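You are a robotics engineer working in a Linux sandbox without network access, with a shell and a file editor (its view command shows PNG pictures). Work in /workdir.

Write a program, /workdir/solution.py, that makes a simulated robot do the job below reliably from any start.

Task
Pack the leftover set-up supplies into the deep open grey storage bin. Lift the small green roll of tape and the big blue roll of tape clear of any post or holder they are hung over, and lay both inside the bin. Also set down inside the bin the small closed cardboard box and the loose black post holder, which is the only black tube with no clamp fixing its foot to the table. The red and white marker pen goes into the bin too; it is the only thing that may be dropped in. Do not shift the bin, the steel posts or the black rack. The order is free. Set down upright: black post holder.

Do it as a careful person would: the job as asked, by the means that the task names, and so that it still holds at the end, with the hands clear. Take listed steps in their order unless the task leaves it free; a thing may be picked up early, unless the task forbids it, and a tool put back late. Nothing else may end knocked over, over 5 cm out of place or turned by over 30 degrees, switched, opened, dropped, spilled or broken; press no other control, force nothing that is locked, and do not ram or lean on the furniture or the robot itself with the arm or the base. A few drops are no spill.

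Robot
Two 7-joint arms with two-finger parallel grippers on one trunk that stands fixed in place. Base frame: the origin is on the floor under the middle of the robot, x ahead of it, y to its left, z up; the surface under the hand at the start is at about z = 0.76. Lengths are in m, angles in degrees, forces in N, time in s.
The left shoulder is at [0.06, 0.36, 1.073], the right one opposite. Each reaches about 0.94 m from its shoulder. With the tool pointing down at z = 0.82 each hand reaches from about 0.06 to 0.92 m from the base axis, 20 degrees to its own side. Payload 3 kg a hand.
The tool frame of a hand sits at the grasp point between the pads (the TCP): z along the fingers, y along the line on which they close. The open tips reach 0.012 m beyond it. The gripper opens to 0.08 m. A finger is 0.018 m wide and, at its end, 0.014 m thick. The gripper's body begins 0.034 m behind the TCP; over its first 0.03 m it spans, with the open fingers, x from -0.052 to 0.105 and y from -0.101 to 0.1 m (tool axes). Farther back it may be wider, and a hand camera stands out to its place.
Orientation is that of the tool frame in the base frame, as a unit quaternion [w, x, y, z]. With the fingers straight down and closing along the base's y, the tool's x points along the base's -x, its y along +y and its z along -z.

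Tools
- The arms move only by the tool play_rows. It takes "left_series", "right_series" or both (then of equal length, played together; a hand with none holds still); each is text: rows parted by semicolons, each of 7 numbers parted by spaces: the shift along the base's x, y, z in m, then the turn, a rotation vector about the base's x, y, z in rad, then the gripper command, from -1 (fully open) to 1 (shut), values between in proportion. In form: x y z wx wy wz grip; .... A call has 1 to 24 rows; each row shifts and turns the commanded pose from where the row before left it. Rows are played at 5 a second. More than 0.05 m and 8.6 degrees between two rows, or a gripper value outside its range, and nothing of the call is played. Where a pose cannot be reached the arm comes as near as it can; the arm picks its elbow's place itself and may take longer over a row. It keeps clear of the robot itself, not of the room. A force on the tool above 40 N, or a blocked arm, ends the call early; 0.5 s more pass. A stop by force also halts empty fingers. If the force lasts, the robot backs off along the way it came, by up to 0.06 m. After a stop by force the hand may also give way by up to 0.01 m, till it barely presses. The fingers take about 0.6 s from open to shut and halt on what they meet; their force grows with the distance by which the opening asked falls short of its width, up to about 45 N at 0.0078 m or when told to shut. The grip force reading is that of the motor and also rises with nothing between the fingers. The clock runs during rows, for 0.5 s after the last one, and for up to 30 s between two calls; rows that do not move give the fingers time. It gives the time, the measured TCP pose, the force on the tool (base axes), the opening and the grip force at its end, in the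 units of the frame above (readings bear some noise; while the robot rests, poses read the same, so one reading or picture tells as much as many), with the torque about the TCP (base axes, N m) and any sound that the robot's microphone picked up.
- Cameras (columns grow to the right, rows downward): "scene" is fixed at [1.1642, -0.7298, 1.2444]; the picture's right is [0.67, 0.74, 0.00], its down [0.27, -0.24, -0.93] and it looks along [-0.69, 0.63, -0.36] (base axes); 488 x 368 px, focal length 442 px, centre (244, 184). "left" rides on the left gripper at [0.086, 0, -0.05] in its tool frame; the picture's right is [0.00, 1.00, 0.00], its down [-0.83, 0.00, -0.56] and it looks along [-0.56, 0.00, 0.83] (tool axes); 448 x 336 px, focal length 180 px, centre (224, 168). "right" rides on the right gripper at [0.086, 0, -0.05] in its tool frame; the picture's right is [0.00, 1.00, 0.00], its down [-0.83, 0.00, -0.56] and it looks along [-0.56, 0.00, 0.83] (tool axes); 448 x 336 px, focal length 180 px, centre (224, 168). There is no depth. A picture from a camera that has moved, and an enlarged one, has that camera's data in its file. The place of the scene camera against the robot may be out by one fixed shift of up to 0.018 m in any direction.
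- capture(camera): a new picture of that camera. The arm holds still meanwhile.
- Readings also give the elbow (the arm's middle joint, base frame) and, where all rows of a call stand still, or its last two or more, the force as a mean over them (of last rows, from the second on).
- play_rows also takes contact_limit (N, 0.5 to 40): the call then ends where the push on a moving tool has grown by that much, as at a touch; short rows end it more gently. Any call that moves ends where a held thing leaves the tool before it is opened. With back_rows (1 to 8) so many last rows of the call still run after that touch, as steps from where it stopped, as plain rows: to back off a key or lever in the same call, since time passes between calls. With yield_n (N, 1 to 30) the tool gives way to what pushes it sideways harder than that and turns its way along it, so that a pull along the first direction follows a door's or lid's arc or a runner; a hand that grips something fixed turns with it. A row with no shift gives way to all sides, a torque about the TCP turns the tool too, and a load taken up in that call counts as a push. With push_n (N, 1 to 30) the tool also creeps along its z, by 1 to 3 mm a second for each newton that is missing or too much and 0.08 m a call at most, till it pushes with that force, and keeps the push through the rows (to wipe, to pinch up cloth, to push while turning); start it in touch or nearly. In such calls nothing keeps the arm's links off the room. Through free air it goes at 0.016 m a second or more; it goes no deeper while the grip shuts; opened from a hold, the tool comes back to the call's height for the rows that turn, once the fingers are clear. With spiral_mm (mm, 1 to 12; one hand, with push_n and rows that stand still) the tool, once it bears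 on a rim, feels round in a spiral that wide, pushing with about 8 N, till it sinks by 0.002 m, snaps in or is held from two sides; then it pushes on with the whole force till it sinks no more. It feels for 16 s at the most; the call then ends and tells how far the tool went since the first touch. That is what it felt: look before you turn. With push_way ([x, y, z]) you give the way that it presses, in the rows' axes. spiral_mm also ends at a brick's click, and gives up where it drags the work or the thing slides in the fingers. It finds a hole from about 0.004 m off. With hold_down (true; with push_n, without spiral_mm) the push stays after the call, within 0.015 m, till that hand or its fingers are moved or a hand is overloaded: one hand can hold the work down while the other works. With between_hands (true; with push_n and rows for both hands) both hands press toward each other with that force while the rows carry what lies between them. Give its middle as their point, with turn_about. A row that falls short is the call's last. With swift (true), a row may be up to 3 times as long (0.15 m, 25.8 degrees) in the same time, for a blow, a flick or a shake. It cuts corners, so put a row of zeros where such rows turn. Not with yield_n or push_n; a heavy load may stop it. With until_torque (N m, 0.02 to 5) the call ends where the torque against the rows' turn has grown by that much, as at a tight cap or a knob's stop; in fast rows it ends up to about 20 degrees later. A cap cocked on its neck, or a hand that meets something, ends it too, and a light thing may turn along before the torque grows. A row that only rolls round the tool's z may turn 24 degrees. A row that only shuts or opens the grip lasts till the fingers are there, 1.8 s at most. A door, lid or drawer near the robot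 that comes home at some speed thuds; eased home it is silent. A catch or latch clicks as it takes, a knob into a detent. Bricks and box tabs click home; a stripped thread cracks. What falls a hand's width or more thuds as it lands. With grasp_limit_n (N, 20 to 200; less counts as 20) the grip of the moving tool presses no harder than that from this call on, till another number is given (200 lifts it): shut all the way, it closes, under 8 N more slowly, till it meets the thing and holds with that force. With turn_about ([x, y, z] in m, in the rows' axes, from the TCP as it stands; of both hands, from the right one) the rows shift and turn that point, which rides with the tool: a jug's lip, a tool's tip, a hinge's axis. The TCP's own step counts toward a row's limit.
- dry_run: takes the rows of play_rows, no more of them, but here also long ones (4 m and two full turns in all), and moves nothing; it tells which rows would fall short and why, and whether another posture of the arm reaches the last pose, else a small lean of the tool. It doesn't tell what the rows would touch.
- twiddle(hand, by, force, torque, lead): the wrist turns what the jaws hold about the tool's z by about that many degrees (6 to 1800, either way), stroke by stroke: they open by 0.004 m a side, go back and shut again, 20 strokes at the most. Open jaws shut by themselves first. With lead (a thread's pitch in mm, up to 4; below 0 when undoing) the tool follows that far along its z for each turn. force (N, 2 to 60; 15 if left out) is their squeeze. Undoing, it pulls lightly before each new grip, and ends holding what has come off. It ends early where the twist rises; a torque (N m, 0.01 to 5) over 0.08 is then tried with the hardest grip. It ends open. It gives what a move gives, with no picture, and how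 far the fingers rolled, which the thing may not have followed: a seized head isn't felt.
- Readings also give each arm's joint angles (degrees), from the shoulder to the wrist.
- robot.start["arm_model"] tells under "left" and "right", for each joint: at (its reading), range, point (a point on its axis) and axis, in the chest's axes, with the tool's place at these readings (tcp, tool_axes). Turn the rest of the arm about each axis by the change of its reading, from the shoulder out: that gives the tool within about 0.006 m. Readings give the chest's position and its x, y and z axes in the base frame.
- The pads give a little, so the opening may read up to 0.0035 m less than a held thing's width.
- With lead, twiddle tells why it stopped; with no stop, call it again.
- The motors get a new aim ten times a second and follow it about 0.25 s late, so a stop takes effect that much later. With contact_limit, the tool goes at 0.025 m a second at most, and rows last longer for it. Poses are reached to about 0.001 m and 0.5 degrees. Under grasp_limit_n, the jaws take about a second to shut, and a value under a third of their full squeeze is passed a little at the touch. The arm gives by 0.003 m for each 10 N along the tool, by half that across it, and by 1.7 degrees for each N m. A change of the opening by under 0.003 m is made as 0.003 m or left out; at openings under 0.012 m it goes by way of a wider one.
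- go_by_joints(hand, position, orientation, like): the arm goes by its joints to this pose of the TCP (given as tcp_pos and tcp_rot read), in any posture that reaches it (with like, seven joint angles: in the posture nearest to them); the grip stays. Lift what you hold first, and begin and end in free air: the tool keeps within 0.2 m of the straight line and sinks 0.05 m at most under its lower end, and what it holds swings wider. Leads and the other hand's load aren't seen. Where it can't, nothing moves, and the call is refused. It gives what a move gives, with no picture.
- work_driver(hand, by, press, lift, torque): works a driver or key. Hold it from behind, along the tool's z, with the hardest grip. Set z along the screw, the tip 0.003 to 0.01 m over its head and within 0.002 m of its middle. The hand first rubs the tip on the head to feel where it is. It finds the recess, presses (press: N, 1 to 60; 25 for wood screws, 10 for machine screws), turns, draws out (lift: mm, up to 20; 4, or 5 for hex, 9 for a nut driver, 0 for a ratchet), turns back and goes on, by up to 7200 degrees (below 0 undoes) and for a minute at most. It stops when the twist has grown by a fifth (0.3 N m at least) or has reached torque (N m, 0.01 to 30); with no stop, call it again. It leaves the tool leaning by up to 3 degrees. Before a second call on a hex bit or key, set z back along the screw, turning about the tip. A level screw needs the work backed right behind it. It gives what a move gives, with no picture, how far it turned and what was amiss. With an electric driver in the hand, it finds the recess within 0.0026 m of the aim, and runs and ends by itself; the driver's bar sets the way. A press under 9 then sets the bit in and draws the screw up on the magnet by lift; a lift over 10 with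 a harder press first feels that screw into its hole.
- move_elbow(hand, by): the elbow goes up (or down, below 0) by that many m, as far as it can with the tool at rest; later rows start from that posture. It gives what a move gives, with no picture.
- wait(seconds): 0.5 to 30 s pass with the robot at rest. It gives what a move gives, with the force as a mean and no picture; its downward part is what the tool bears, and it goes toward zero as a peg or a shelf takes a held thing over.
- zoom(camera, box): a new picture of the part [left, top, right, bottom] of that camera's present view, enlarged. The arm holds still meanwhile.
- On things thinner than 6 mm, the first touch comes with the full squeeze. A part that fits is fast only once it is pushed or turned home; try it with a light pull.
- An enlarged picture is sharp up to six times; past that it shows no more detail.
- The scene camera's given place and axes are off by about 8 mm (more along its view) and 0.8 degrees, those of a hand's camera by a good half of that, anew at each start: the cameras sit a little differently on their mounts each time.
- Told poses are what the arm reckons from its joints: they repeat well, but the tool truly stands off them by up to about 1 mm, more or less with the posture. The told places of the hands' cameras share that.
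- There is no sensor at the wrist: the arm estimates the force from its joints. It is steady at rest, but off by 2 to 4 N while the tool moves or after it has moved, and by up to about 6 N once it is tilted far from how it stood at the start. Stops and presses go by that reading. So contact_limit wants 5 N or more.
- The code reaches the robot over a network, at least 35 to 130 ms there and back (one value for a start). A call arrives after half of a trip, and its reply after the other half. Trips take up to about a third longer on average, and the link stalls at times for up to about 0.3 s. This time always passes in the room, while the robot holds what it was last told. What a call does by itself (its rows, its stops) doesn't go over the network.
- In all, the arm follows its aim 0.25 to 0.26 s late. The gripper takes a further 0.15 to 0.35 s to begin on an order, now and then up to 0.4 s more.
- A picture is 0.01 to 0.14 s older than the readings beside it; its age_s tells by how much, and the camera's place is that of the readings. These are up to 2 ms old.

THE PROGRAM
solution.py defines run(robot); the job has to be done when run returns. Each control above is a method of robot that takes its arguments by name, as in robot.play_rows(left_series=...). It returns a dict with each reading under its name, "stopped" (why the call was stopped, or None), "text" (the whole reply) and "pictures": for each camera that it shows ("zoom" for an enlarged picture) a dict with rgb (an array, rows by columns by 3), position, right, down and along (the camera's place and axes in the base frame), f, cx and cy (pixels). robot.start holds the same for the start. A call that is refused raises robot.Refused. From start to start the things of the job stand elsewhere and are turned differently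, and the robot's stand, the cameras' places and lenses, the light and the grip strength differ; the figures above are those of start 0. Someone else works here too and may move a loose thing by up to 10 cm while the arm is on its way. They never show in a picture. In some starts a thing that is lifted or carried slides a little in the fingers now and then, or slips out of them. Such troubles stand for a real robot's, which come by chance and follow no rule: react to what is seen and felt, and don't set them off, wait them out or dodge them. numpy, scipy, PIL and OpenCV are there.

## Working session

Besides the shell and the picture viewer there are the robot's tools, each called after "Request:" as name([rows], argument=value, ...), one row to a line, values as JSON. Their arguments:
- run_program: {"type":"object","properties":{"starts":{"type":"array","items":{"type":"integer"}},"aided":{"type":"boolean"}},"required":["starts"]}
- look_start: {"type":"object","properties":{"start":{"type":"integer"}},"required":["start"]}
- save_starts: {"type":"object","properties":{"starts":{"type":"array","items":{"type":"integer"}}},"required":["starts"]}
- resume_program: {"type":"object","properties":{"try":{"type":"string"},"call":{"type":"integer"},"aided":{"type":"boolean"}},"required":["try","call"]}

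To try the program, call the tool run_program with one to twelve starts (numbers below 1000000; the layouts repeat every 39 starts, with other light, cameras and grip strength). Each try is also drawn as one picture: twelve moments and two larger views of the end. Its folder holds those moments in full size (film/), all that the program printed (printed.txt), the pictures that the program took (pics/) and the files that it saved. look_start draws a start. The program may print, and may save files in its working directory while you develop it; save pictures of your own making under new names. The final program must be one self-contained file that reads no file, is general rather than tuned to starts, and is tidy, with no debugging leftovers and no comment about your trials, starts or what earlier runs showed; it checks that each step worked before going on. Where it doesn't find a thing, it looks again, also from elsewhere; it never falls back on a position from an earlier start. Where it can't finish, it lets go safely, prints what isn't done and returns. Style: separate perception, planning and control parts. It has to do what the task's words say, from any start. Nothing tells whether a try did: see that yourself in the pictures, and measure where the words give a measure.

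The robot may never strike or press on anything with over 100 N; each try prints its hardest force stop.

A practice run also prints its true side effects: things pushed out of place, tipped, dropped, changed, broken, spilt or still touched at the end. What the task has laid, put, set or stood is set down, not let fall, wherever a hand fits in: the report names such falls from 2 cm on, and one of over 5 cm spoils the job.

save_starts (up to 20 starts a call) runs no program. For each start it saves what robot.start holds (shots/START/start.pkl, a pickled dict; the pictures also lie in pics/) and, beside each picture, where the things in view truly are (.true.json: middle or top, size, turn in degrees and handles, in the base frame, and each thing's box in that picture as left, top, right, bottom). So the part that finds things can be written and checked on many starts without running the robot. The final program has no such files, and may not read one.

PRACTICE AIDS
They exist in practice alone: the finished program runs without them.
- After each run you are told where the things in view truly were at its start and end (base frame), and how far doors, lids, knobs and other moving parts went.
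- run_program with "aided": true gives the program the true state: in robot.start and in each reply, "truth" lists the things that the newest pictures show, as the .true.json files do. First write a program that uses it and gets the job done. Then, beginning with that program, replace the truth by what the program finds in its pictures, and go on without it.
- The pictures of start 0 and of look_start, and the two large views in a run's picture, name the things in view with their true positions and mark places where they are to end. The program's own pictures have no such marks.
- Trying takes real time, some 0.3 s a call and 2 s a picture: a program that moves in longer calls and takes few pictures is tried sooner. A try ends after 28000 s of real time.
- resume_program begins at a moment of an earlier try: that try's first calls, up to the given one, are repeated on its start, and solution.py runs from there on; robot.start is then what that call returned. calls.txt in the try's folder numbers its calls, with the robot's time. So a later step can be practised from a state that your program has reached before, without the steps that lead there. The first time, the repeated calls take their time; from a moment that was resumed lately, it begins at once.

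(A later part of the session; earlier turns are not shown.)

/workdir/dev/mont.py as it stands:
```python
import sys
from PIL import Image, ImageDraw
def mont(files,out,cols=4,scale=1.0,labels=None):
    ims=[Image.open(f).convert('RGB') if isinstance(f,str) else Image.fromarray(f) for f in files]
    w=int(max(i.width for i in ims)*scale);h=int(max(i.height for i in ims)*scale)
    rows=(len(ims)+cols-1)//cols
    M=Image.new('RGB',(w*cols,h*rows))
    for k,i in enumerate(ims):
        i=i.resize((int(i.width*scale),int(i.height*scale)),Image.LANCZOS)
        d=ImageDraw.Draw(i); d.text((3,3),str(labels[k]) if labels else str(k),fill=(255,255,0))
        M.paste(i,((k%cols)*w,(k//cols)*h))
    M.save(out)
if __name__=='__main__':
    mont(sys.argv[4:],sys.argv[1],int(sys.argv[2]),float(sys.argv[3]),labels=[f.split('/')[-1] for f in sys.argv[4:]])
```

View /workdir/dev/v/m_right.png

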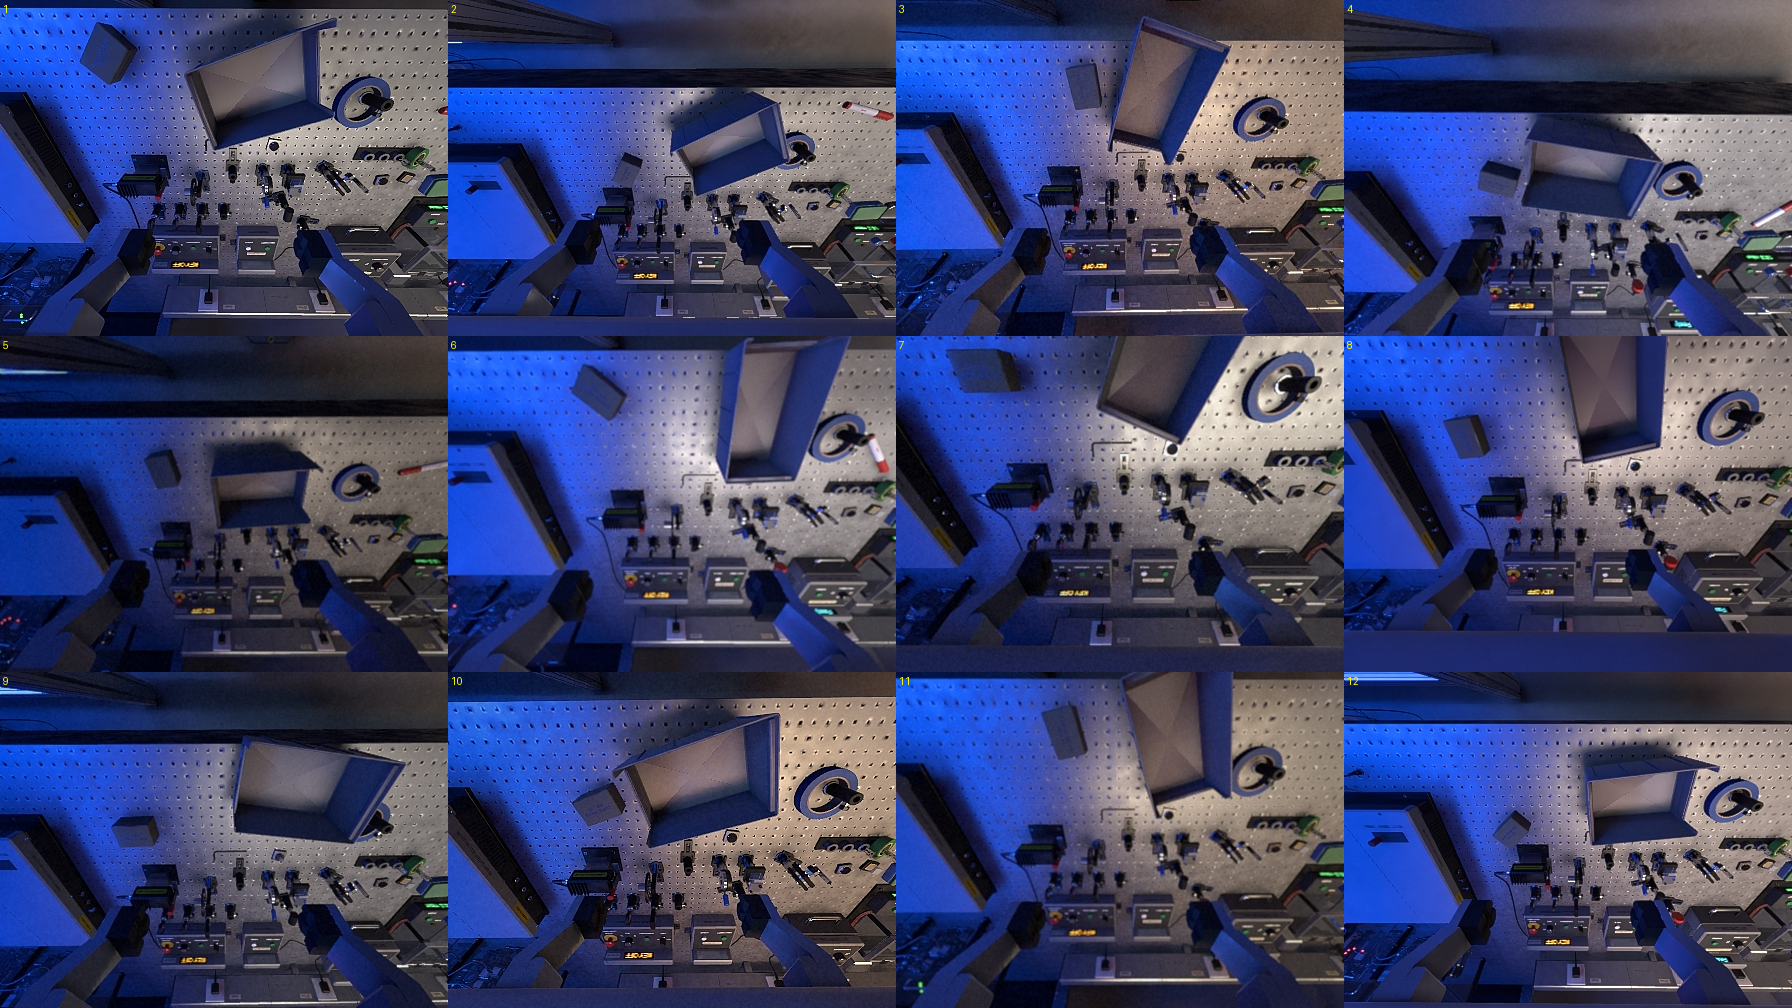

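View /workdir/dev/v/m_left.png

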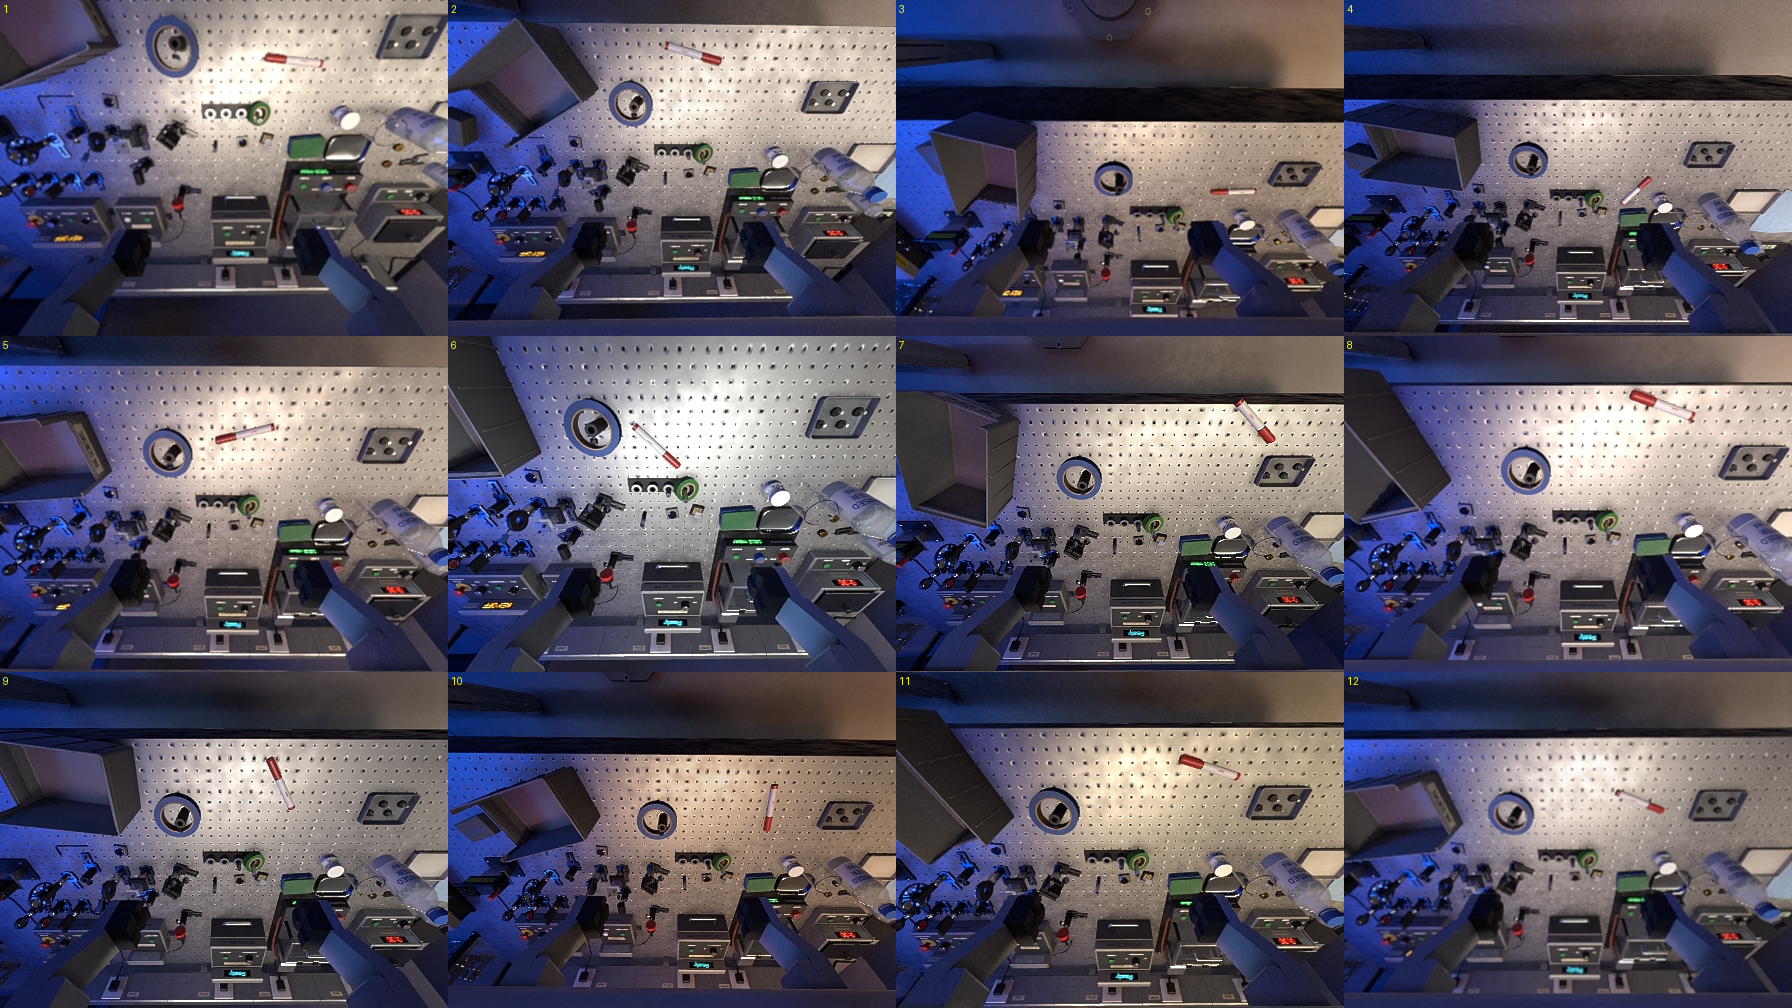

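View /workdir/dev/v/m_scene.png

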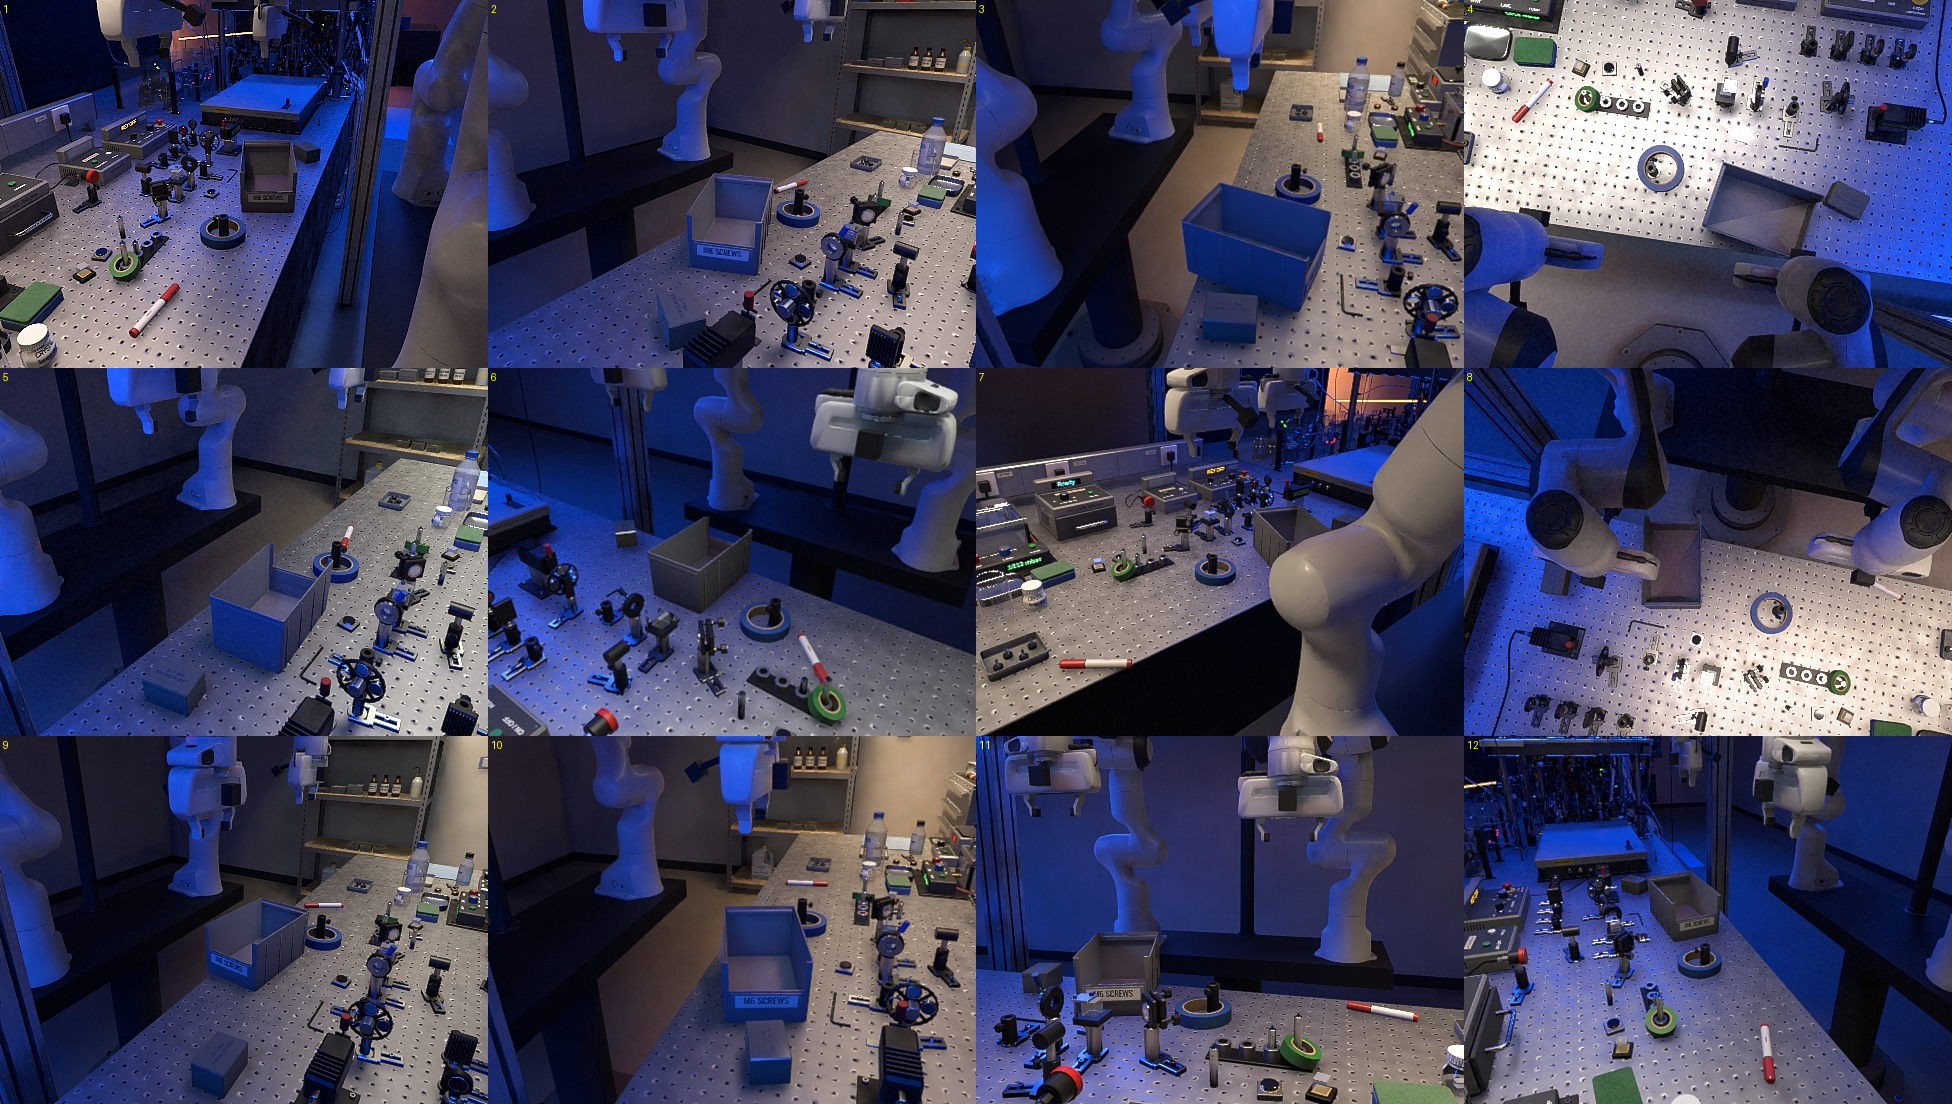

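```bash
cd /workdir; cat > dev/base.py <<'E'
import numpy as np, pickle, time
from scipy.spatial.transform import Rotation as Rot
def q2R(q): return Rot.from_quat([q[1],q[2],q[3],q[0]]).as_matrix()
def R2q(R):
    x,y,z,w=Rot.from_matrix(R).as_quat(); return [float(w),float(x),float(y),float(z)]
def rv(v): return Rot.from_rotvec(v).as_matrix()
DOWN=np.diag([-1.,1,-1])
def ori(yaw=0,tilt=0,roll=0):
    """yaw about base z from default; tilt>0 raises the camera side"""
    return rv([0,0,np.radians(yaw)])@DOWN@rv([0,np.radians(tilt),0])@rv([np.radians(roll),0,0])
class H:
    def __init__(s,robot):
        s.r=robot; s.last=robot.start; s.grip={'left':-1,'right':-1}; s.log=[]
    def pose(s,h): return np.array(s.last[h+'_tcp_pos']),q2R(s.last[h+'_tcp_rot'])
    def move(s,h,p=None,R=None,grip=None,step=0.04,ang=7.5,**kw):
        p0,R0=s.pose(h)
        p=p0 if p is None else np.array(p,float); R=R0 if R is None else R
        if grip is not None: s.grip[h]=grip
        d=p-p0; w=Rot.from_matrix(R@R0.T).as_rotvec()
        n=int(max(1,np.ceil(np.linalg.norm(d)/step),np.ceil(np.degrees(np.linalg.norm(w))/ang)))
        row=' '.join('%.6f'%v for v in [*(d/n),*(w/n),s.grip[h]])
        k=n
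        while k>0:
            m=min(k,24); k-=m
            s.last=s.r.play_rows(**{h+'_series':';'.join([row]*m)},**kw)
            if s.last['stopped']: print('STOPPED',s.last['stopped']); break
        p1,R1=s.pose(h)
        print(h,'at',p1,'err',np.round((p1-p)*1000,1),'ang %.2f'%np.degrees(np.linalg.norm(Rot.from_matrix(R1@R.T).as_rotvec())),'q',s.last[h+'_joint angles'],'F',s.last[h+'_force'])
        return s.last
    def keep(s,name,reply,cam):
        pic=dict(reply['pictures'][cam]); pic['name']=name
        pic['read']={k:v for k,v in reply.items() if k not in('pictures','text')}
        s.log.append(pic); return pic
    def cap(s,name,cam):
        return s.keep(name,s.r.capture(camera=cam),cam)
    def zoom(s,name,cam,box):
        return s.keep(name,s.r.zoom(camera=cam,box=[int(round(b)) for b in box]),'zoom')
    def save(s): pickle.dump(s.log,open('log.pkl','wb'))
def proj(pic,P):
    d=np.asarray(P,float)-pic['position']
    z=d@pic['along']
    return np.stack([pic['cx']+pic['f']*(d@pic['right'])/z,pic['cy']+pic['f']*(d@pic['down'])/z],-1)
def true(reply,name):
    for t in reply['truth']:
        if t['name']==name and 'centre' in t: return t
E
cat > dev/e1.py <<'E'
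def run(robot):
    h=H(robot)
    print(robot.start.keys())
    sc=robot.start['pictures']['scene']
    t=time.time()
    r=h.move('right',[0.55,-0.3,1.05],ori(0))
    print(time.time()-t); print(r['text']); print({k:(v if k not in('pictures','text','truth') else type(v)) for k,v in r.items()}); print(r['pictures'].keys())
    d=robot.dry_run(right_series='0.5 0 0 0 0 0 -1'); print(d)
    for yaw in (0,45,90,180):
        if yaw==180: h.move('right',None,ori(135))
        h.move('right',[0.55,-0.3,1.0],ori(yaw))
        p,R=h.pose('right')
        u,v=proj(sc,p-R[:,2]*0.08)
        print(u,v)
        w=90
        t=time.time()
        z=h.zoom('hand%d'%yaw,'scene',[max(0,u-w),max(0,v-w*.75),max(0,u-w)+2*w,max(0,v-w*.75)+1.5*w])
        print(time.time()-t,{k:v for k,v in z.items() if k not in('rgb','read')},z['rgb'].shape)
    h.save()
E
cat dev/base.py dev/e1.py > solution.py; python3 -c "
import pickle
for s in (3,10,11):
    print(s,{k:v for k,v in pickle.load(open(f'shots/{s}/start.pkl','rb'))['pictures']['scene'].items() if k!='rgb'})
for s in range(39):
    d=pickle.load(open(f'shots/{s}/start.pkl','rb')); print(s,d['left_tcp_pos'],d['right_tcp_pos'],d['left_tcp_rot'],d['pictures']['left']['f'],d['pictures']['right']['f'],d['pictures']['left']['rgb'].shape,d['chest position'], np.round(d['pictures']['left']['position']-d['left_tcp_pos'],4),d['pictures']['left']['along'])
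"
```

```text
3 {'position': array([ 0.5779, -0.8473,  1.3422]), 'right': array([0.9756, 0.2194, 0.    ]), 'down': array([ 0.1154, -0.5134, -0.8503]), 'along': array([-0.1865,  0.8296, -0.5262]), 'f': 406.4, 'cx': 244.0, 'cy': 184.0, 'age_s': 0.02}
10 {'position': array([ 0.732 , -0.7813,  1.2356]), 'right': array([0.9552, 0.296 , 0.    ]), 'down': array([ 0.1254, -0.4046, -0.9059]), 'along': array([-0.2682,  0.8653, -0.4235]), 'f': 417.0, 'cx': 244.0, 'cy': 184.0, 'age_s': 0.019}
11 {'position': array([1.4461, 0.3317, 1.1227]), 'right': array([-0.2742,  0.9617,  0.    ]), 'down': array([ 0.1833,  0.0523, -0.9817]), 'along': array([-0.944 , -0.2692, -0.1906]), 'f': 439.1, 'cx': 244.0, 'cy': 184.0, 'age_s': 0.04}Traceback (most recent call last):
  File "<string>", line 6, in <module>
    d=pickle.load(open(f'shots/{s}/start.pkl','rb')); print(s,d['left_tcp_pos'],d['right_tcp_pos'],d['left_tcp_rot'],d['pictures']['left']['f'],d['pictures']['right']['f'],d['pictures']['left']['rgb'].shape,d['chest position'], np.round(d['pictures']['left']['position']-d['left_tcp_pos'],4),d['pictures']['left']['along'])
                                                                                                                                                                                                                                    ^^
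NameError: name 'np' is not defined
```

Request:
run_program(starts=[10], aided=true)

```text
start 10: the program ran to its end; ended at 11 s after 11 calls; force stops 0; side effects: none; picture: runs/003_start10/film.png
truly, at the start (base frame, m): masking tape middle [0.62, 0.183, 0.772], turned -90.0 degrees; parts bin top [0.578, -0.107, 0.764], turned 17.0 degrees; short screw box middle [0.634, -0.309, 0.785], turned -70.0 degrees; insulating tape middle [0.76, 0.385, 0.784], turned -90.0 degrees; tall post holder middle [0.615, 0.2, 0.795], turned -90.0 degrees; marker pen middle [0.584, 0.492, 0.769], turned 8.0 degrees; parts bin middle [0.578, -0.107, 0.822], turned 17.0 degrees; beam shutter middle [0.81, -0.292, 0.865], slid to 0.0 (shut 0.0, open 0.025); waveplate lever middle [0.814, -0.028, 0.854], turned to -0.0 degrees (shut 0.0, open 46.0); hex key middle [0.735, -0.14, 0.762], turned -90.0 degrees; filter wheel middle [0.834, -0.218, 0.845], turned to 0.0 degrees (shut 0.0, open 270.0); cured mirror middle [0.733, 0.0, 0.768], turned -98.0 degrees; upper mirror knob middle [0.767, 0.168, 0.862], turned to 0.0 degrees (shut 0.0, open 120.0)
truly, at the end (base frame, m): masking tape middle [0.62, 0.183, 0.772], turned -90.0 degrees; parts bin top [0.578, -0.107, 0.764], turned 17.0 degrees; short screw box middle [0.634, -0.309, 0.785], turned -70.0 degrees; insulating tape middle [0.76, 0.385, 0.784], turned -90.0 degrees; tall post holder middle [0.615, 0.2, 0.795], turned -90.0 degrees; marker pen middle [0.584, 0.492, 0.769], turned 8.0 degrees; parts bin middle [0.578, -0.107, 0.822], turned 17.0 degrees; beam shutter middle [0.81, -0.292, 0.865], slid to 0.0 (shut 0.0, open 0.025); hex key middle [0.735, -0.14, 0.762], turned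 -90.0 degrees; filter wheel middle [0.834, -0.218, 0.845], turned to 0.0 degrees (shut 0.0, open 270.0); waveplate lever middle [0.814, -0.028, 0.854], turned to -0.0 degrees (shut 0.0, open 46.0); cured mirror middle [0.733, 0.0, 0.768], turned -98.0 degrees; upper mirror knob middle [0.767, 0.168, 0.862], turned to 0.0 degrees (shut 0.0, open 120.0)
truly, parts that move: beam shutter slides from 0 (shut) to 25 (open) mm: 0 at the start, 0 to 0 on the way, 0 at the end; waveplate lever turns from 0 (shut) to 46 (open) degrees: -0 at the start, -0 to -0 on the way, -0 at the end; filter wheel turns from 0 (shut) to 270 (open) degrees: 0 at the start, 0 to 0 on the way, 0 at the end; upper mirror knob turns from 0 (shut) to 120 (open) degrees: 0 at the start, 0 to 0 on the way, 0 at the end
, 0.005], 'yaw': -90.0, 'tilt': 0, 'foot_top_z': [0.76, 0.765], 'handles': [[0.72, -0.13, 0.762]]}, {'name': 'waveplate lever', 'centre': [0.814, -0.028, 0.854], 'handles': [[0.829, -0.029, 0.891]], 'moves': 'turns', 'axis': [0.0, -1.0, 0.0], 'pivot': [0.81, -0.02, 0.845], 'now': -0.0, 'shut_open': [0.0, 46.0]}, {'name': 'upper mirror knob', 'centre': [0.767, 0.168, 0.862], 'handles': [[0.767, 0.168, 0.862]], 'moves': 'turns', 'axis': [0.71, -0.71, 0.0], 'pivot': [0.767, 0.168, 0.862], 'now': 0.0, 'shut_open': [0.0, 120.0]}], 'pictures': {}}
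right at [ 0.5503 -0.3001  0.9999] err [ 0.3 -0.1 -0.1] ang 0.00 q [7.3, -3.9, -0.3, 134.5, 0.0, 49.5, 7.0] F [1.3, 0.0, -0.2]
219.55993701196633 123.98466408029697
0.4322054386138916 {'position': array([ 0.732 , -0.7813,  1.2356]), 'right': array([0.9552, 0.296 , 0.    ]), 'down': array([ 0.1254, -0.4046, -0.9059]), 'along': array([-0.2682,  0.8653, -0.4235]), 'f': 1130.7, 'cx': 309.1, 'cy': 348.0, 'age_s': 0.013, 'name': 'hand0'} (368, 488, 3)
right at [ 0.5504 -0.3006  1.0001] err [ 0.4 -0.6  0.1] ang 0.14 q [8.6, -3.9, -1.7, 134.4, -0.1, 49.6, -37.9] F [0.1, 1.6, -0.5]
219.49844839086114 123.98641021433318
0.39262962341308594 {'position': array([ 0.732 , -0.7813,  1.2356]), 'right': array([0.9552, 0.296 , 0.    ]), 'down': array([ 0.1254, -0.4046, -0.9059]), 'along': array([-0.2682,  0.8653, -0.4235]), 'f': 1130.7, 'cx': 311.8, 'cy': 348.0, 'age_s': 0.043, 'name': 'hand45'} (368, 488, 3)
right at [ 0.55   -0.3001  0.9999] err [ 0.  -0.1 -0.1] ang 0.11 q [10.0, -4.1, -3.0, 134.7, -0.2, 49.3, -82.8] F [-0.1, 1.0, -1.0]
219.22435387249843 123.98151013822186
0.45015931129455566 {'position': array([ 0.732 , -0.7813,  1.2356]), 'right': array([0.9552, 0.296 , 0.    ]), 'down': array([ 0.1254, -0.4046, -0.9059]), 'along': array([-0.2682,  0.8653, -0.4235]), 'f': 1130.7, 'cx': 311.8, 'cy': 348.0, 'age_s': 0.023, 'name': 'hand90'} (368, 488, 3)
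right at [ 0.5499 -0.2993  1.0004] err [-0.1  0.8  0.5] ang 0.46 q [11.5, -4.2, -4.4, 134.9, -0.6, 49.0, -127.6] F [0.3, 1.3, -0.8]
right at [ 0.5498 -0.3002  0.9997] err [-0.2 -0.2 -0.3] ang 0.62 q [12.9, -3.9, -5.9, 134.4, -0.8, 49.9, -172.7] F [1.6, 1.7, -1.8]
219.72679486358265 124.09955563778004
0.37630200386047363 {'position': array([ 0.732 , -0.7813,  1.2356]), 'right': array([0.9552, 0.296 , 0.    ]), 'down': array([ 0.1254, -0.4046, -0.9059]), 'along': array([-0.2682,  0.8653, -0.4235]), 'f': 1130.7, 'cx': 309.1, 'cy': 345.3, 'age_s': 0.032, 'name': 'hand180'} (368, 488, 3)
```

```bash
cd /workdir; ls -R runs/003_start10 | head -60; cut -c1-1500 runs/003_start10/printed.txt | head -50; cat runs/003_start10/calls.txt | cut -c1-200; python3 -c "
import pickle,numpy as np
for s in range(39):
    d=pickle.load(open(f'shots/{s}/start.pkl','rb')); print(s,d['left_tcp_pos'],d['right_tcp_pos'],d['left_tcp_rot'],d['pictures']['left']['f'],d['pictures']['right']['f'],d['pictures']['left']['rgb'].shape,d['chest position'], np.round(d['pictures']['left']['position']-d['left_tcp_pos'],4),d['pictures']['left']['along'])
"; python3 dev/mont.py dev/v/a.png 2 1.6 runs/003_start10/pics/*zoom*.png
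```

```text
runs/003_start10:
calls.txt
film
film.png
log.pkl
pics
printed.txt
solution.py

runs/003_start10/film:
00_0s.png
01_0s.png
02_0s.png
03_7s.png
04_7s.png
05_7s.png
06_7s.png
07_7s.png
08_7s.png
09_11s.png
10_11s.png
11_11s.png

runs/003_start10/pics:
000_left.json
000_left.png
000_right.json
000_right.png
000_scene.json
000_scene.png
004_zoom.json
004_zoom.png
006_zoom.json
006_zoom.png
009_zoom.json
009_zoom.png
012_zoom.json
012_zoom.png
dict_keys(['stopped', 'text', 'time_s', 'left_tcp_pos', 'left_tcp_rot', 'left_force', 'left_ft_torque', 'left_finger_gap', 'left_gripper_force', 'left_joint angles', 'left_elbow', 'right_tcp_pos', 'right_tcp_rot', 'right_force', 'right_ft_torque', 'right_finger_gap', 'right_gripper_force', 'right_joint angles', 'right_elbow', 'chest position', 'chest axes', 'truth', 'pictures', 'arm_model'])
right at [ 0.5499 -0.2998  1.0498] err [-0.1  0.2 -0.2] ang 0.20 q [7.3, -7.9, -0.4, 131.0, 0.1, 56.8, 6.8] F [0.6, 1.6, -0.5]
0.9493310451507568
time_s: 1.4
left_tcp_pos: [0.4733, 0.2263, 1.1682]
left_tcp_rot: [0.0, 0.0, 1.0, -0.001]
left_force: [0.4, 0.5, -0.1]
left_ft_torque: [0.05, 0.01, 0.06]
left_finger_gap: 0.08
left_gripper_force: 0.1
left_joint angles: [8.7, -22.9, 7.9, 127.9, 3.2, 74.9, 15.1]
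left_elbow: [0.011, 0.356, 1.3961]
right_tcp_pos: [0.5499, -0.2998, 1.0498]
right_tcp_rot: [0.001, -0.001, 1.0, 0.001]
right_force: [0.6, 1.6, -0.5]
right_ft_torque: [-0.09, -0.06, 0.05]
right_finger_gap: 0.08
right_gripper_force: 0.0
right_joint angles: [7.3, -7.9, -0.4, 131.0, 0.1, 56.8, 6.8]
right_elbow: [0.098, -0.3559, 1.3972]
right joints allow a turn about the tool's z of: [110.0, -220.0]
chest position: [-0.0, 0.0003, 1.0731]
chest axes: [[1.0, -0.0001, 0.0], [0.0001, 1.0, -0.0003], [0.0, 0.0003, 1.0]]
{'stopped': None, 'text': <class 'str'>, 'time_s': 1.4, 'left_tcp_pos': [0.4733, 0.2263, 1.1682], 'left_tcp_rot': [0.0, 0.0, 1.0, -0.001], 'left_force': [0.4, 0.5, -0.1], 'left_ft_torque': [0.05, 0.01, 0.06], 'left_finger_gap': 0.08, 'left_gripper_force': 0.1, 'left_joint angles': [8.7, -22.9, 7.9, 127.9, 3.2, 74.9, 15.1], 'left_elbow': [0.011, 0.356, 1.3961], 'right_tcp_pos': [0.5499, -0.2998, 1.0498], 'right_tcp_rot': [0.001, -0.001, 1.0, 0.001], 'right_force': [0.6, 1.6, -0.5], 'right_ft_torque': [-0.09, -0.06, 0.05], 'right_finger_gap': 0.08, 'right_gripper_force': 0.0, 'right_joint angles': [7.3, -7.9, -0.4, 131.0, 0.1, 56.8, 6.8], 'right_elbow': [0.098, -0.3559, 1.3972], "right joints allow a turn about the tool's z of": [110.0, -220.0], 'chest position': [-0.0, 0.0003, 1.0731], 'chest axes': [[1.0, -0.0001, 0.0], [0.0001, 1.0, -0.0003], [0.0, 0.0003, 1.0]], 'truth': <class 'list'>, 'pictures': <class 'dict'>}
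dict_keys([])
{'stopped': None, 'text': 'right hand would fall short: row 1 (row 1: the arm is stretched; short by 0.209 m and 0.0 degrees; no clear posture reaches the last pose from here)', 'right hand would fall short': 'row 1 (row 1: the arm is stretched; short by 0.209 m and 0.0 degrees; no clear posture reaches the last pose from here)', 'truth': [{'name': 'masking tape', 'centre': [0.62, 0.183, 0.772], 'size': [0.112, 0.112, 0.025], 'yaw': -90.0, 'tilt': 0, 'foot_top_z': [0.76, 0.785]}, {'name': 'parts bin', 'top': [0.578, -0.107, 0.764], 'size': [0.136, 0.221], 'yaw': 17.0}, {'name': 'short screw box', 'centre': [0.634, -0.309, 0.785], 'size': [0.085, 0.06, 0.05], 'yaw': -70.0, 'tilt': 0, 'foot_top_z': [0.76, 0.81]}, {'name': 'insulating tape', 'centre': [0.76, 0.385, 0.784], 'size': [0.062, 0.062, 0.019], 'yaw': -90.0, 'tilt': 21, 'foot_top_z': [0.764, 0.804]}, {'name': 'tall post holder', 'centre': [0.615, 0.2, 0.795], 'size': [0.032, 0.043, 0.07], 'yaw': -90.0, 'tilt': 0, 'foot_top_z': [0.76, 0.83]}, {'name': 'marker pen', 'centre': [0.584, 0.492, 0.769], 'size': [0.135, 0.02, 0.018], 'yaw': 8.0, 'tilt': 0, 'foot_top_z': [0.76, 0.778]}, {'name': 'parts bin', 'centre': [0.578, -0.107, 0.822], 'size': [0.15, 0.235, 0.125], 'yaw': 17.0, 'tilt': 0, 'foot_top_z': [0.76, 0.885], 'handles': [[0.611, -0.217, 0.825]]}, {'name': 'beam shutter', 'centre': [0.81, -0.292, 0.865], 'handles': [[0.81, -0.292, 0.887]], 'moves': 'slides', 'axis': [-1.0, 0.0, 0.0], 'now': 0.0, 'shut_open': [0.0, 0
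right at [ 0.5503 -0.3001  0.9999] err [ 0.3 -0.1 -0.1] ang 0.00 q [7.3, -3.9, -0.3, 134.5, 0.0, 49.5, 7.0] F [1.3, 0.0, -0.2]
219.55993701196633 123.98466408029697
0.4322054386138916 {'position': array([ 0.732 , -0.7813,  1.2356]), 'right': array([0.9552, 0.296 , 0.    ]), 'down': array([ 0.1254, -0.4046, -0.9059]), 'along': array([-0.2682,  0.8653, -0.4235]), 'f': 1130.7, 'cx': 309.1, 'cy': 348.0, 'age_s': 0.013, 'name': 'hand0'} (368, 488, 3)
right at [ 0.5504 -0.3006  1.0001] err [ 0.4 -0.6  0.1] ang 0.14 q [8.6, -3.9, -1.7, 134.4, -0.1, 49.6, -37.9] F [0.1, 1.6, -0.5]
219.49844839086114 123.98641021433318
0.39262962341308594 {'position': array([ 0.732 , -0.7813,  1.2356]), 'right': array([0.9552, 0.296 , 0.    ]), 'down': array([ 0.1254, -0.4046, -0.9059]), 'along': array([-0.2682,  0.8653, -0.4235]), 'f': 1130.7, 'cx': 311.8, 'cy': 348.0, 'age_s': 0.043, 'name': 'hand45'} (368, 488, 3)
right at [ 0.55   -0.3001  0.9999] err [ 0.  -0.1 -0.1] ang 0.11 q [10.0, -4.1, -3.0, 134.7, -0.2, 49.3, -82.8] F [-0.1, 1.0, -1.0]
219.22435387249843 123.98151013822186
0.45015931129455566 {'position': array([ 0.732 , -0.7813,  1.2356]), 'right': array([0.9552, 0.296 , 0.    ]), 'down': array([ 0.1254, -0.4046, -0.9059]), 'along': array([-0.2682,  0.8653, -0.4235]), 'f': 1130.7, 'cx': 311.8, 'cy': 348.0, 'age_s': 0.023, 'name': 'hand90'} (368, 488, 3)
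right at [ 0.5499 -0.2993  1.0004] err [-0.1  0.8  0.5] ang 0.46 q [11.5, -4.2, -4.4, 134.9, -0.6, 49.0, -127.6] F [0.3, 1.3, -0.8]
right at [ 0.5498 -0.3002  0.9997] err [-0.2 -0.2 -0.3] ang 0.62 q [12.9, -3.9, -5.9, 134.4, -0.8, 49.9, -172.7] F [1.6, 1.7, -1.8]
219.72679486358265 124.09955563778004
0.37630200386047363 {'position': array([ 0.732 , -0.7813,  1.2356]), 'right': array([0.9552, 0.296 , 0.    ]), 'down': array([ 0.1254, -0.4046, -0.9059]), 'along': array([-0.2682,  0.8653, -0.4235]), 'f': 1130.7, 'cx': 309.1, 'cy': 345.3, 'age_s': 0.032, 'name': 'hand180'} (368, 488, 3)
1 1.4 s play_rows
2 1.5 s dry_run
3 2.5 s play_rows
4 2.7 s zoom
5 4.7 s play_rows
6 4.8 s zoom
7 6.9 s play_rows
8 7.1 s zoom
9 9.1 s play_rows
10 10.9 s play_rows
11 11.0 s zoom
0 [0.6171, 0.2054, 1.1964] [0.4651, -0.2477, 1.134] [0.0, 0.0, 1.0, 0.0] 180.5 180.5 (336, 448, 3) [-0.0001, -0.0001, 1.073] [-0.0851 -0.0008  0.0507] [ 0.5619  0.0021 -0.8272]
1 [0.599, 0.1908, 1.2027] [0.4995, -0.2328, 1.1594] [0.0, 0.001, 1.0, 0.0] 180.5 180.5 (336, 448, 3) [-0.0, -0.0, 1.0731] [-0.0865 -0.0009  0.0507] [ 0.5639  0.0018 -0.8259]
2 [0.625, 0.2358, 1.206] [0.5034, -0.2119, 1.1789] [0.0, 0.0, 1.0, 0.001] 180.5 180.5 (336, 448, 3) [0.0001, -0.0, 1.0731] [-0.085   0.0002  0.0507] [ 5.624e-01 -4.000e-04 -8.268e-01]
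3 [0.3326, 0.0503, 1.1338] [0.4958, -0.3309, 1.1757] [0.0, 0.0, 1.0, 0.0] 180.5 180.5 (336, 448, 3) [-0.0001, 0.0, 1.0731] [-0.0858  0.0011  0.051 ] [ 5.625e-01  4.000e-04 -8.268e-01]
4 [0.5204, 0.1965, 1.1706] [0.5215, -0.2002, 1.0991] [0.0, -0.001, 1.0, 0.0] 180.5 180.5 (336, 448, 3) [0.0002, -0.0001, 1.0732] [-0.0859 -0.001   0.0509] [ 0.5622  0.0014 -0.8269]
5 [0.5593, 0.2659, 1.1475] [0.4614, -0.2368, 1.1775] [0.0, 0.0, 1.0, 0.001] 180.5 180.5 (336, 448, 3) [-0.0, 0.0001, 1.0729] [-0.0875  0.0002  0.0508] [ 0.5622  0.0024 -0.827 ]
6 [0.6217, 0.2976, 1.1362] [0.5823, -0.2662, 1.1851] [0.002, 0.001, 1.0, 0.001] 180.5 180.5 (336, 448, 3) [-0.0001, -0.0001, 1.073] [-0.0867 -0.0007  0.0506] [ 0.5641 -0.0018 -0.8257]
7 [0.4534, 0.2845, 1.1442] [0.6383, -0.1183, 1.1298] [0.002, 0.0, 1.0, 0.003] 180.5 180.5 (336, 448, 3) [0.0001, -0.0, 1.0729] [-0.0863  0.0007  0.0506] [ 0.5642  0.0044 -0.8257]
8 [0.4755, 0.229, 1.1118] [0.5877, -0.2295, 1.1597] [0.0, 0.0, 1.0, 0.0] 180.5 180.5 (336, 448, 3) [-0.0001, -0.0002, 1.0729] [-0.087  -0.0002  0.0507] [ 5.617e-01 -5.000e-04 -8.274e-01]
9 [0.4997, 0.2443, 1.1351] [0.4884, -0.2091, 1.1183] [-0.001, 0.001, 1.0, 0.0] 180.5 180.5 (336, 448, 3) [0.0, 0.0, 1.0727] [-0.0869  0.0004  0.0509] [ 0.5611  0.0013 -0.8277]
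10 [0.4733, 0.2261, 1.1682] [0.5696, -0.152, 1.1004] [0.0, 0.0, 1.0, 0.0] 180.5 180.5 (336, 448, 3) [-0.0, 0.0001, 1.0731] [-0.0854  0.0007  0.0507] [ 5.613e-01 -1.000e-04 -8.276e-01]
11 [0.5677, 0.2332, 1.1147] [0.6468, -0.2378, 1.1681] [0.0, 0.0, 1.0, 0.0] 180.5 180.5 (336, 448, 3) [-0.0001, 0.0, 1.073] [-0.086  -0.0005  0.0507] [ 5.622e-01  1.000e-04 -8.270e-01]
12 [0.5528, 0.2808, 1.141] [0.5785, -0.2896, 1.1672] [0.0, 0.0, 1.0, 0.0] 180.5 180.5 (336, 448, 3) [-0.0002, -0.0, 1.0729] [-0.0869 -0.0007  0.0509] [ 5.614e-01  8.000e-04 -8.276e-01]
13 [0.5789, 0.3287, 1.1136] [0.534, -0.2352, 1.18] [0.0, 0.0, 1.0, 0.0] 180.5 180.5 (336, 448, 3) [-0.0001, 0.0001, 1.073] [-0.0861 -0.001   0.0511] [ 5.625e-01 -6.000e-04 -8.269e-01]
14 [0.5214, 0.1761, 1.145] [0.5145, -0.2426, 1.143] [0.0, 0.0, 1.0, 0.0] 180.5 180.5 (336, 448, 3) [-0.0, 0.0001, 1.0731] [-0.0864  0.001   0.0507] [ 0.5622  0.0009 -0.827 ]
15 [0.5671, 0.1651, 1.1491] [0.5993, -0.2872, 1.1839] [0.0, 0.0, 1.0, 0.0] 180.5 180.5 (336, 448, 3) [0.0001, 0.0002, 1.0728] [-0.0862 -0.0008  0.0507] [ 0.5613 -0.0015 -0.8277]
16 [0.4282, 0.3063, 1.0984] [0.5593, -0.1102, 1.1151] [0.002, 0.0, 1.0, 0.002] 180.5 180.5 (336, 448, 3) [-0.0001, 0.0001, 1.0729] [-0.0857 -0.0009  0.0505] [ 5.662e-01  7.000e-04 -8.243e-01]
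17 [0.6069, 0.2321, 1.1159] [0.6288, -0.3068, 1.1758] [0.0, 0.0, 1.0, 0.0] 180.5 180.5 (336, 448, 3) [-0.0001, -0.0, 1.0731] [-0.0853  0.0002  0.0509] [ 5.621e-01 -2.000e-04 -8.270e-01]
18 [0.5031, 0.1857, 1.1] [0.4684, -0.2682, 1.1199] [0.0, 0.0, 1.0, 0.0] 180.5 180.5 (336, 448, 3) [-0.0001, 0.0, 1.073] [-0.0851 -0.0001  0.0513] [ 0.5619 -0.0012 -0.8272]
19 [0.6049, 0.252, 1.1924] [0.6021, -0.3407, 1.1482] [0.0, 0.001, 1.0, 0.0] 180.5 180.5 (336, 448, 3) [0.0002, -0.0, 1.073] [-0.087   0.0001  0.0505] [ 5.613e-01  8.000e-04 -8.276e-01]
20 [0.5498, 0.2995, 1.1659] [0.5367, -0.1629, 1.1853] [0.0, 0.0, 1.0, 0.0] 180.5 180.5 (336, 448, 3) [-0.0001, 0.0, 1.0729] [-0.0855 -0.0001  0.0509] [ 0.5629  0.0012 -0.8265]
21 [0.5983, 0.1872, 1.121] [0.4359, -0.301, 1.176] [0.0, 0.0, 1.0, 0.0] 180.5 180.5 (336, 448, 3) [0.0, 0.0001, 1.0732] [-0.0863  0.0012  0.0507] [ 5.634e-01 -8.000e-04 -8.263e-01]
22 [0.5855, 0.1622, 1.1428] [0.5168, -0.1836, 1.1068] [0.0, 0.0, 1.0, 0.0] 180.5 180.5 (336, 448, 3) [-0.0001, -0.0001, 1.073] [-0.085  -0.0001  0.0507] [ 5.627e-01 -8.000e-04 -8.267e-01]
23 [0.5007, 0.2444, 1.1545] [0.5827, -0.1997, 1.1433] [0.0, 0.0, 1.0, 0.0] 180.5 180.5 (336, 448, 3) [-0.0, 0.0001, 1.073] [-0.0863  0.0009  0.0507] [ 5.629e-01  1.000e-04 -8.265e-01]
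24 [0.5268, 0.2506, 1.1219] [0.5381, -0.288, 1.1931] [0.0, 0.0, 1.0, 0.0] 180.5 180.5 (336, 448, 3) [-0.0001, 0.0001, 1.0729] [-0.0872  0.0007  0.0508] [ 5.624e-01  7.000e-04 -8.269e-01]
25 [0.5206, 0.4629, 1.1257] [0.6682, -0.1796, 1.1022] [0.0, 0.0, 1.0, 0.0] 180.5 180.5 (336, 448, 3) [-0.0001, -0.0001, 1.0731] [-0.0858 -0.0013  0.0507] [ 5.615e-01 -2.000e-04 -8.275e-01]
26 [0.4837, 0.2784, 1.1591] [0.5152, -0.1506, 1.175] [-0.001, 0.0, 1.0, 0.0] 180.5 180.5 (336, 448, 3) [-0.0001, 0.0001, 1.0731] [-0.0856  0.0005  0.0509] [ 0.5597  0.     -0.8286]
27 [0.5996, 0.2009, 1.1259] [0.4537, -0.2589, 1.2004] [0.0, 0.0, 1.0, 0.0] 180.5 180.5 (336, 448, 3) [0.0, 0.0001, 1.0729] [-0.0872  0.0001  0.0511] [ 0.5612  0.001  -0.8277]
28 [0.5346, 0.2678, 1.1388] [0.5606, -0.1774, 1.1208] [0.0, 0.001, 1.0, 0.0] 180.5 180.5 (336, 448, 3) [0.0, 0.0001, 1.073] [-0.0854  0.      0.0509] [ 5.622e-01 -6.000e-04 -8.270e-01]
29 [0.4906, 0.3706, 1.1447] [0.5634, -0.1764, 1.1794] [0.001, 0.0, 1.0, 0.0] 180.5 180.5 (336, 448, 3) [-0.0001, -0.0001, 1.0731] [-0.0863  0.0007  0.0505] [ 0.5633  0.0018 -0.8263]
30 [0.5757, 0.1979, 1.1903] [0.5928, -0.3062, 1.1596] [0.0, 0.0, 1.0, 0.0] 180.5 180.5 (336, 448, 3) [0.0002, 0.0001, 1.073] [-0.0853  0.0005  0.051 ] [ 0.5627  0.0014 -0.8267]
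31 [0.6134, 0.2167, 1.1219] [0.5429, -0.3391, 1.1647] [0.0, 0.0, 1.0, 0.0] 180.5 180.5 (336, 448, 3) [0.0001, -0.0002, 1.0731] [-0.0872  0.0006  0.0509] [ 5.616e-01  2.000e-04 -8.274e-01]
32 [0.489, 0.1737, 1.1431] [0.6002, -0.216, 1.1985] [0.001, 0.001, 1.0, 0.0] 180.5 180.5 (336, 448, 3) [-0.0, 0.0001, 1.0729] [-0.0872 -0.0007  0.051 ] [ 0.5635 -0.0024 -0.8262]
33 [0.4825, 0.2668, 1.1298] [0.501, -0.1299, 1.1755] [0.0, 0.0, 1.0, 0.0] 180.5 180.5 (336, 448, 3) [-0.0001, 0.0, 1.0731] [-0.0855  0.0013  0.0511] [ 5.619e-01  6.000e-04 -8.272e-01]
34 [0.495, 0.1748, 1.1084] [0.5441, -0.2401, 1.1088] [0.0, 0.0, 1.0, 0.0] 180.5 180.5 (336, 448, 3) [-0.0, -0.0001, 1.0731] [-0.0871  0.0008  0.051 ] [ 0.5635 -0.0015 -0.8261]
35 [0.5274, 0.2309, 1.1631] [0.5834, -0.2341, 1.1395] [0.0, 0.001, 1.0, 0.0] 180.5 180.5 (336, 448, 3) [-0.0001, -0.0, 1.0731] [-0.0861 -0.0008  0.0509] [ 0.5623 -0.0026 -0.827 ]
36 [0.5716, 0.3521, 1.1165] [0.5496, -0.1958, 1.0995] [0.001, 0.001, 1.0, 0.0] 180.5 180.5 (336, 448, 3) [-0.0001, 0.0001, 1.0729] [-0.0859 -0.0002  0.0507] [ 5.629e-01 -5.000e-04 -8.265e-01]
37 [0.6319, 0.2601, 1.1872] [0.613, -0.231, 1.154] [0.0, 0.0, 1.0, 0.0] 180.5 180.5 (336, 448, 3) [0.0, 0.0001, 1.0732] [-0.0866 -0.0008  0.0508] [ 0.5631  0.0015 -0.8264]
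38 [0.5226, 0.2913, 1.1352] [0.6544, -0.1159, 1.1043] [0.001, 0.0, 1.0, 0.0] 180.5 180.5 (336, 448, 3) [-0.0001, -0.0001, 1.0728] [-0.0869  0.0005  0.0509] [ 5.629e-01  3.000e-04 -8.265e-01]
```

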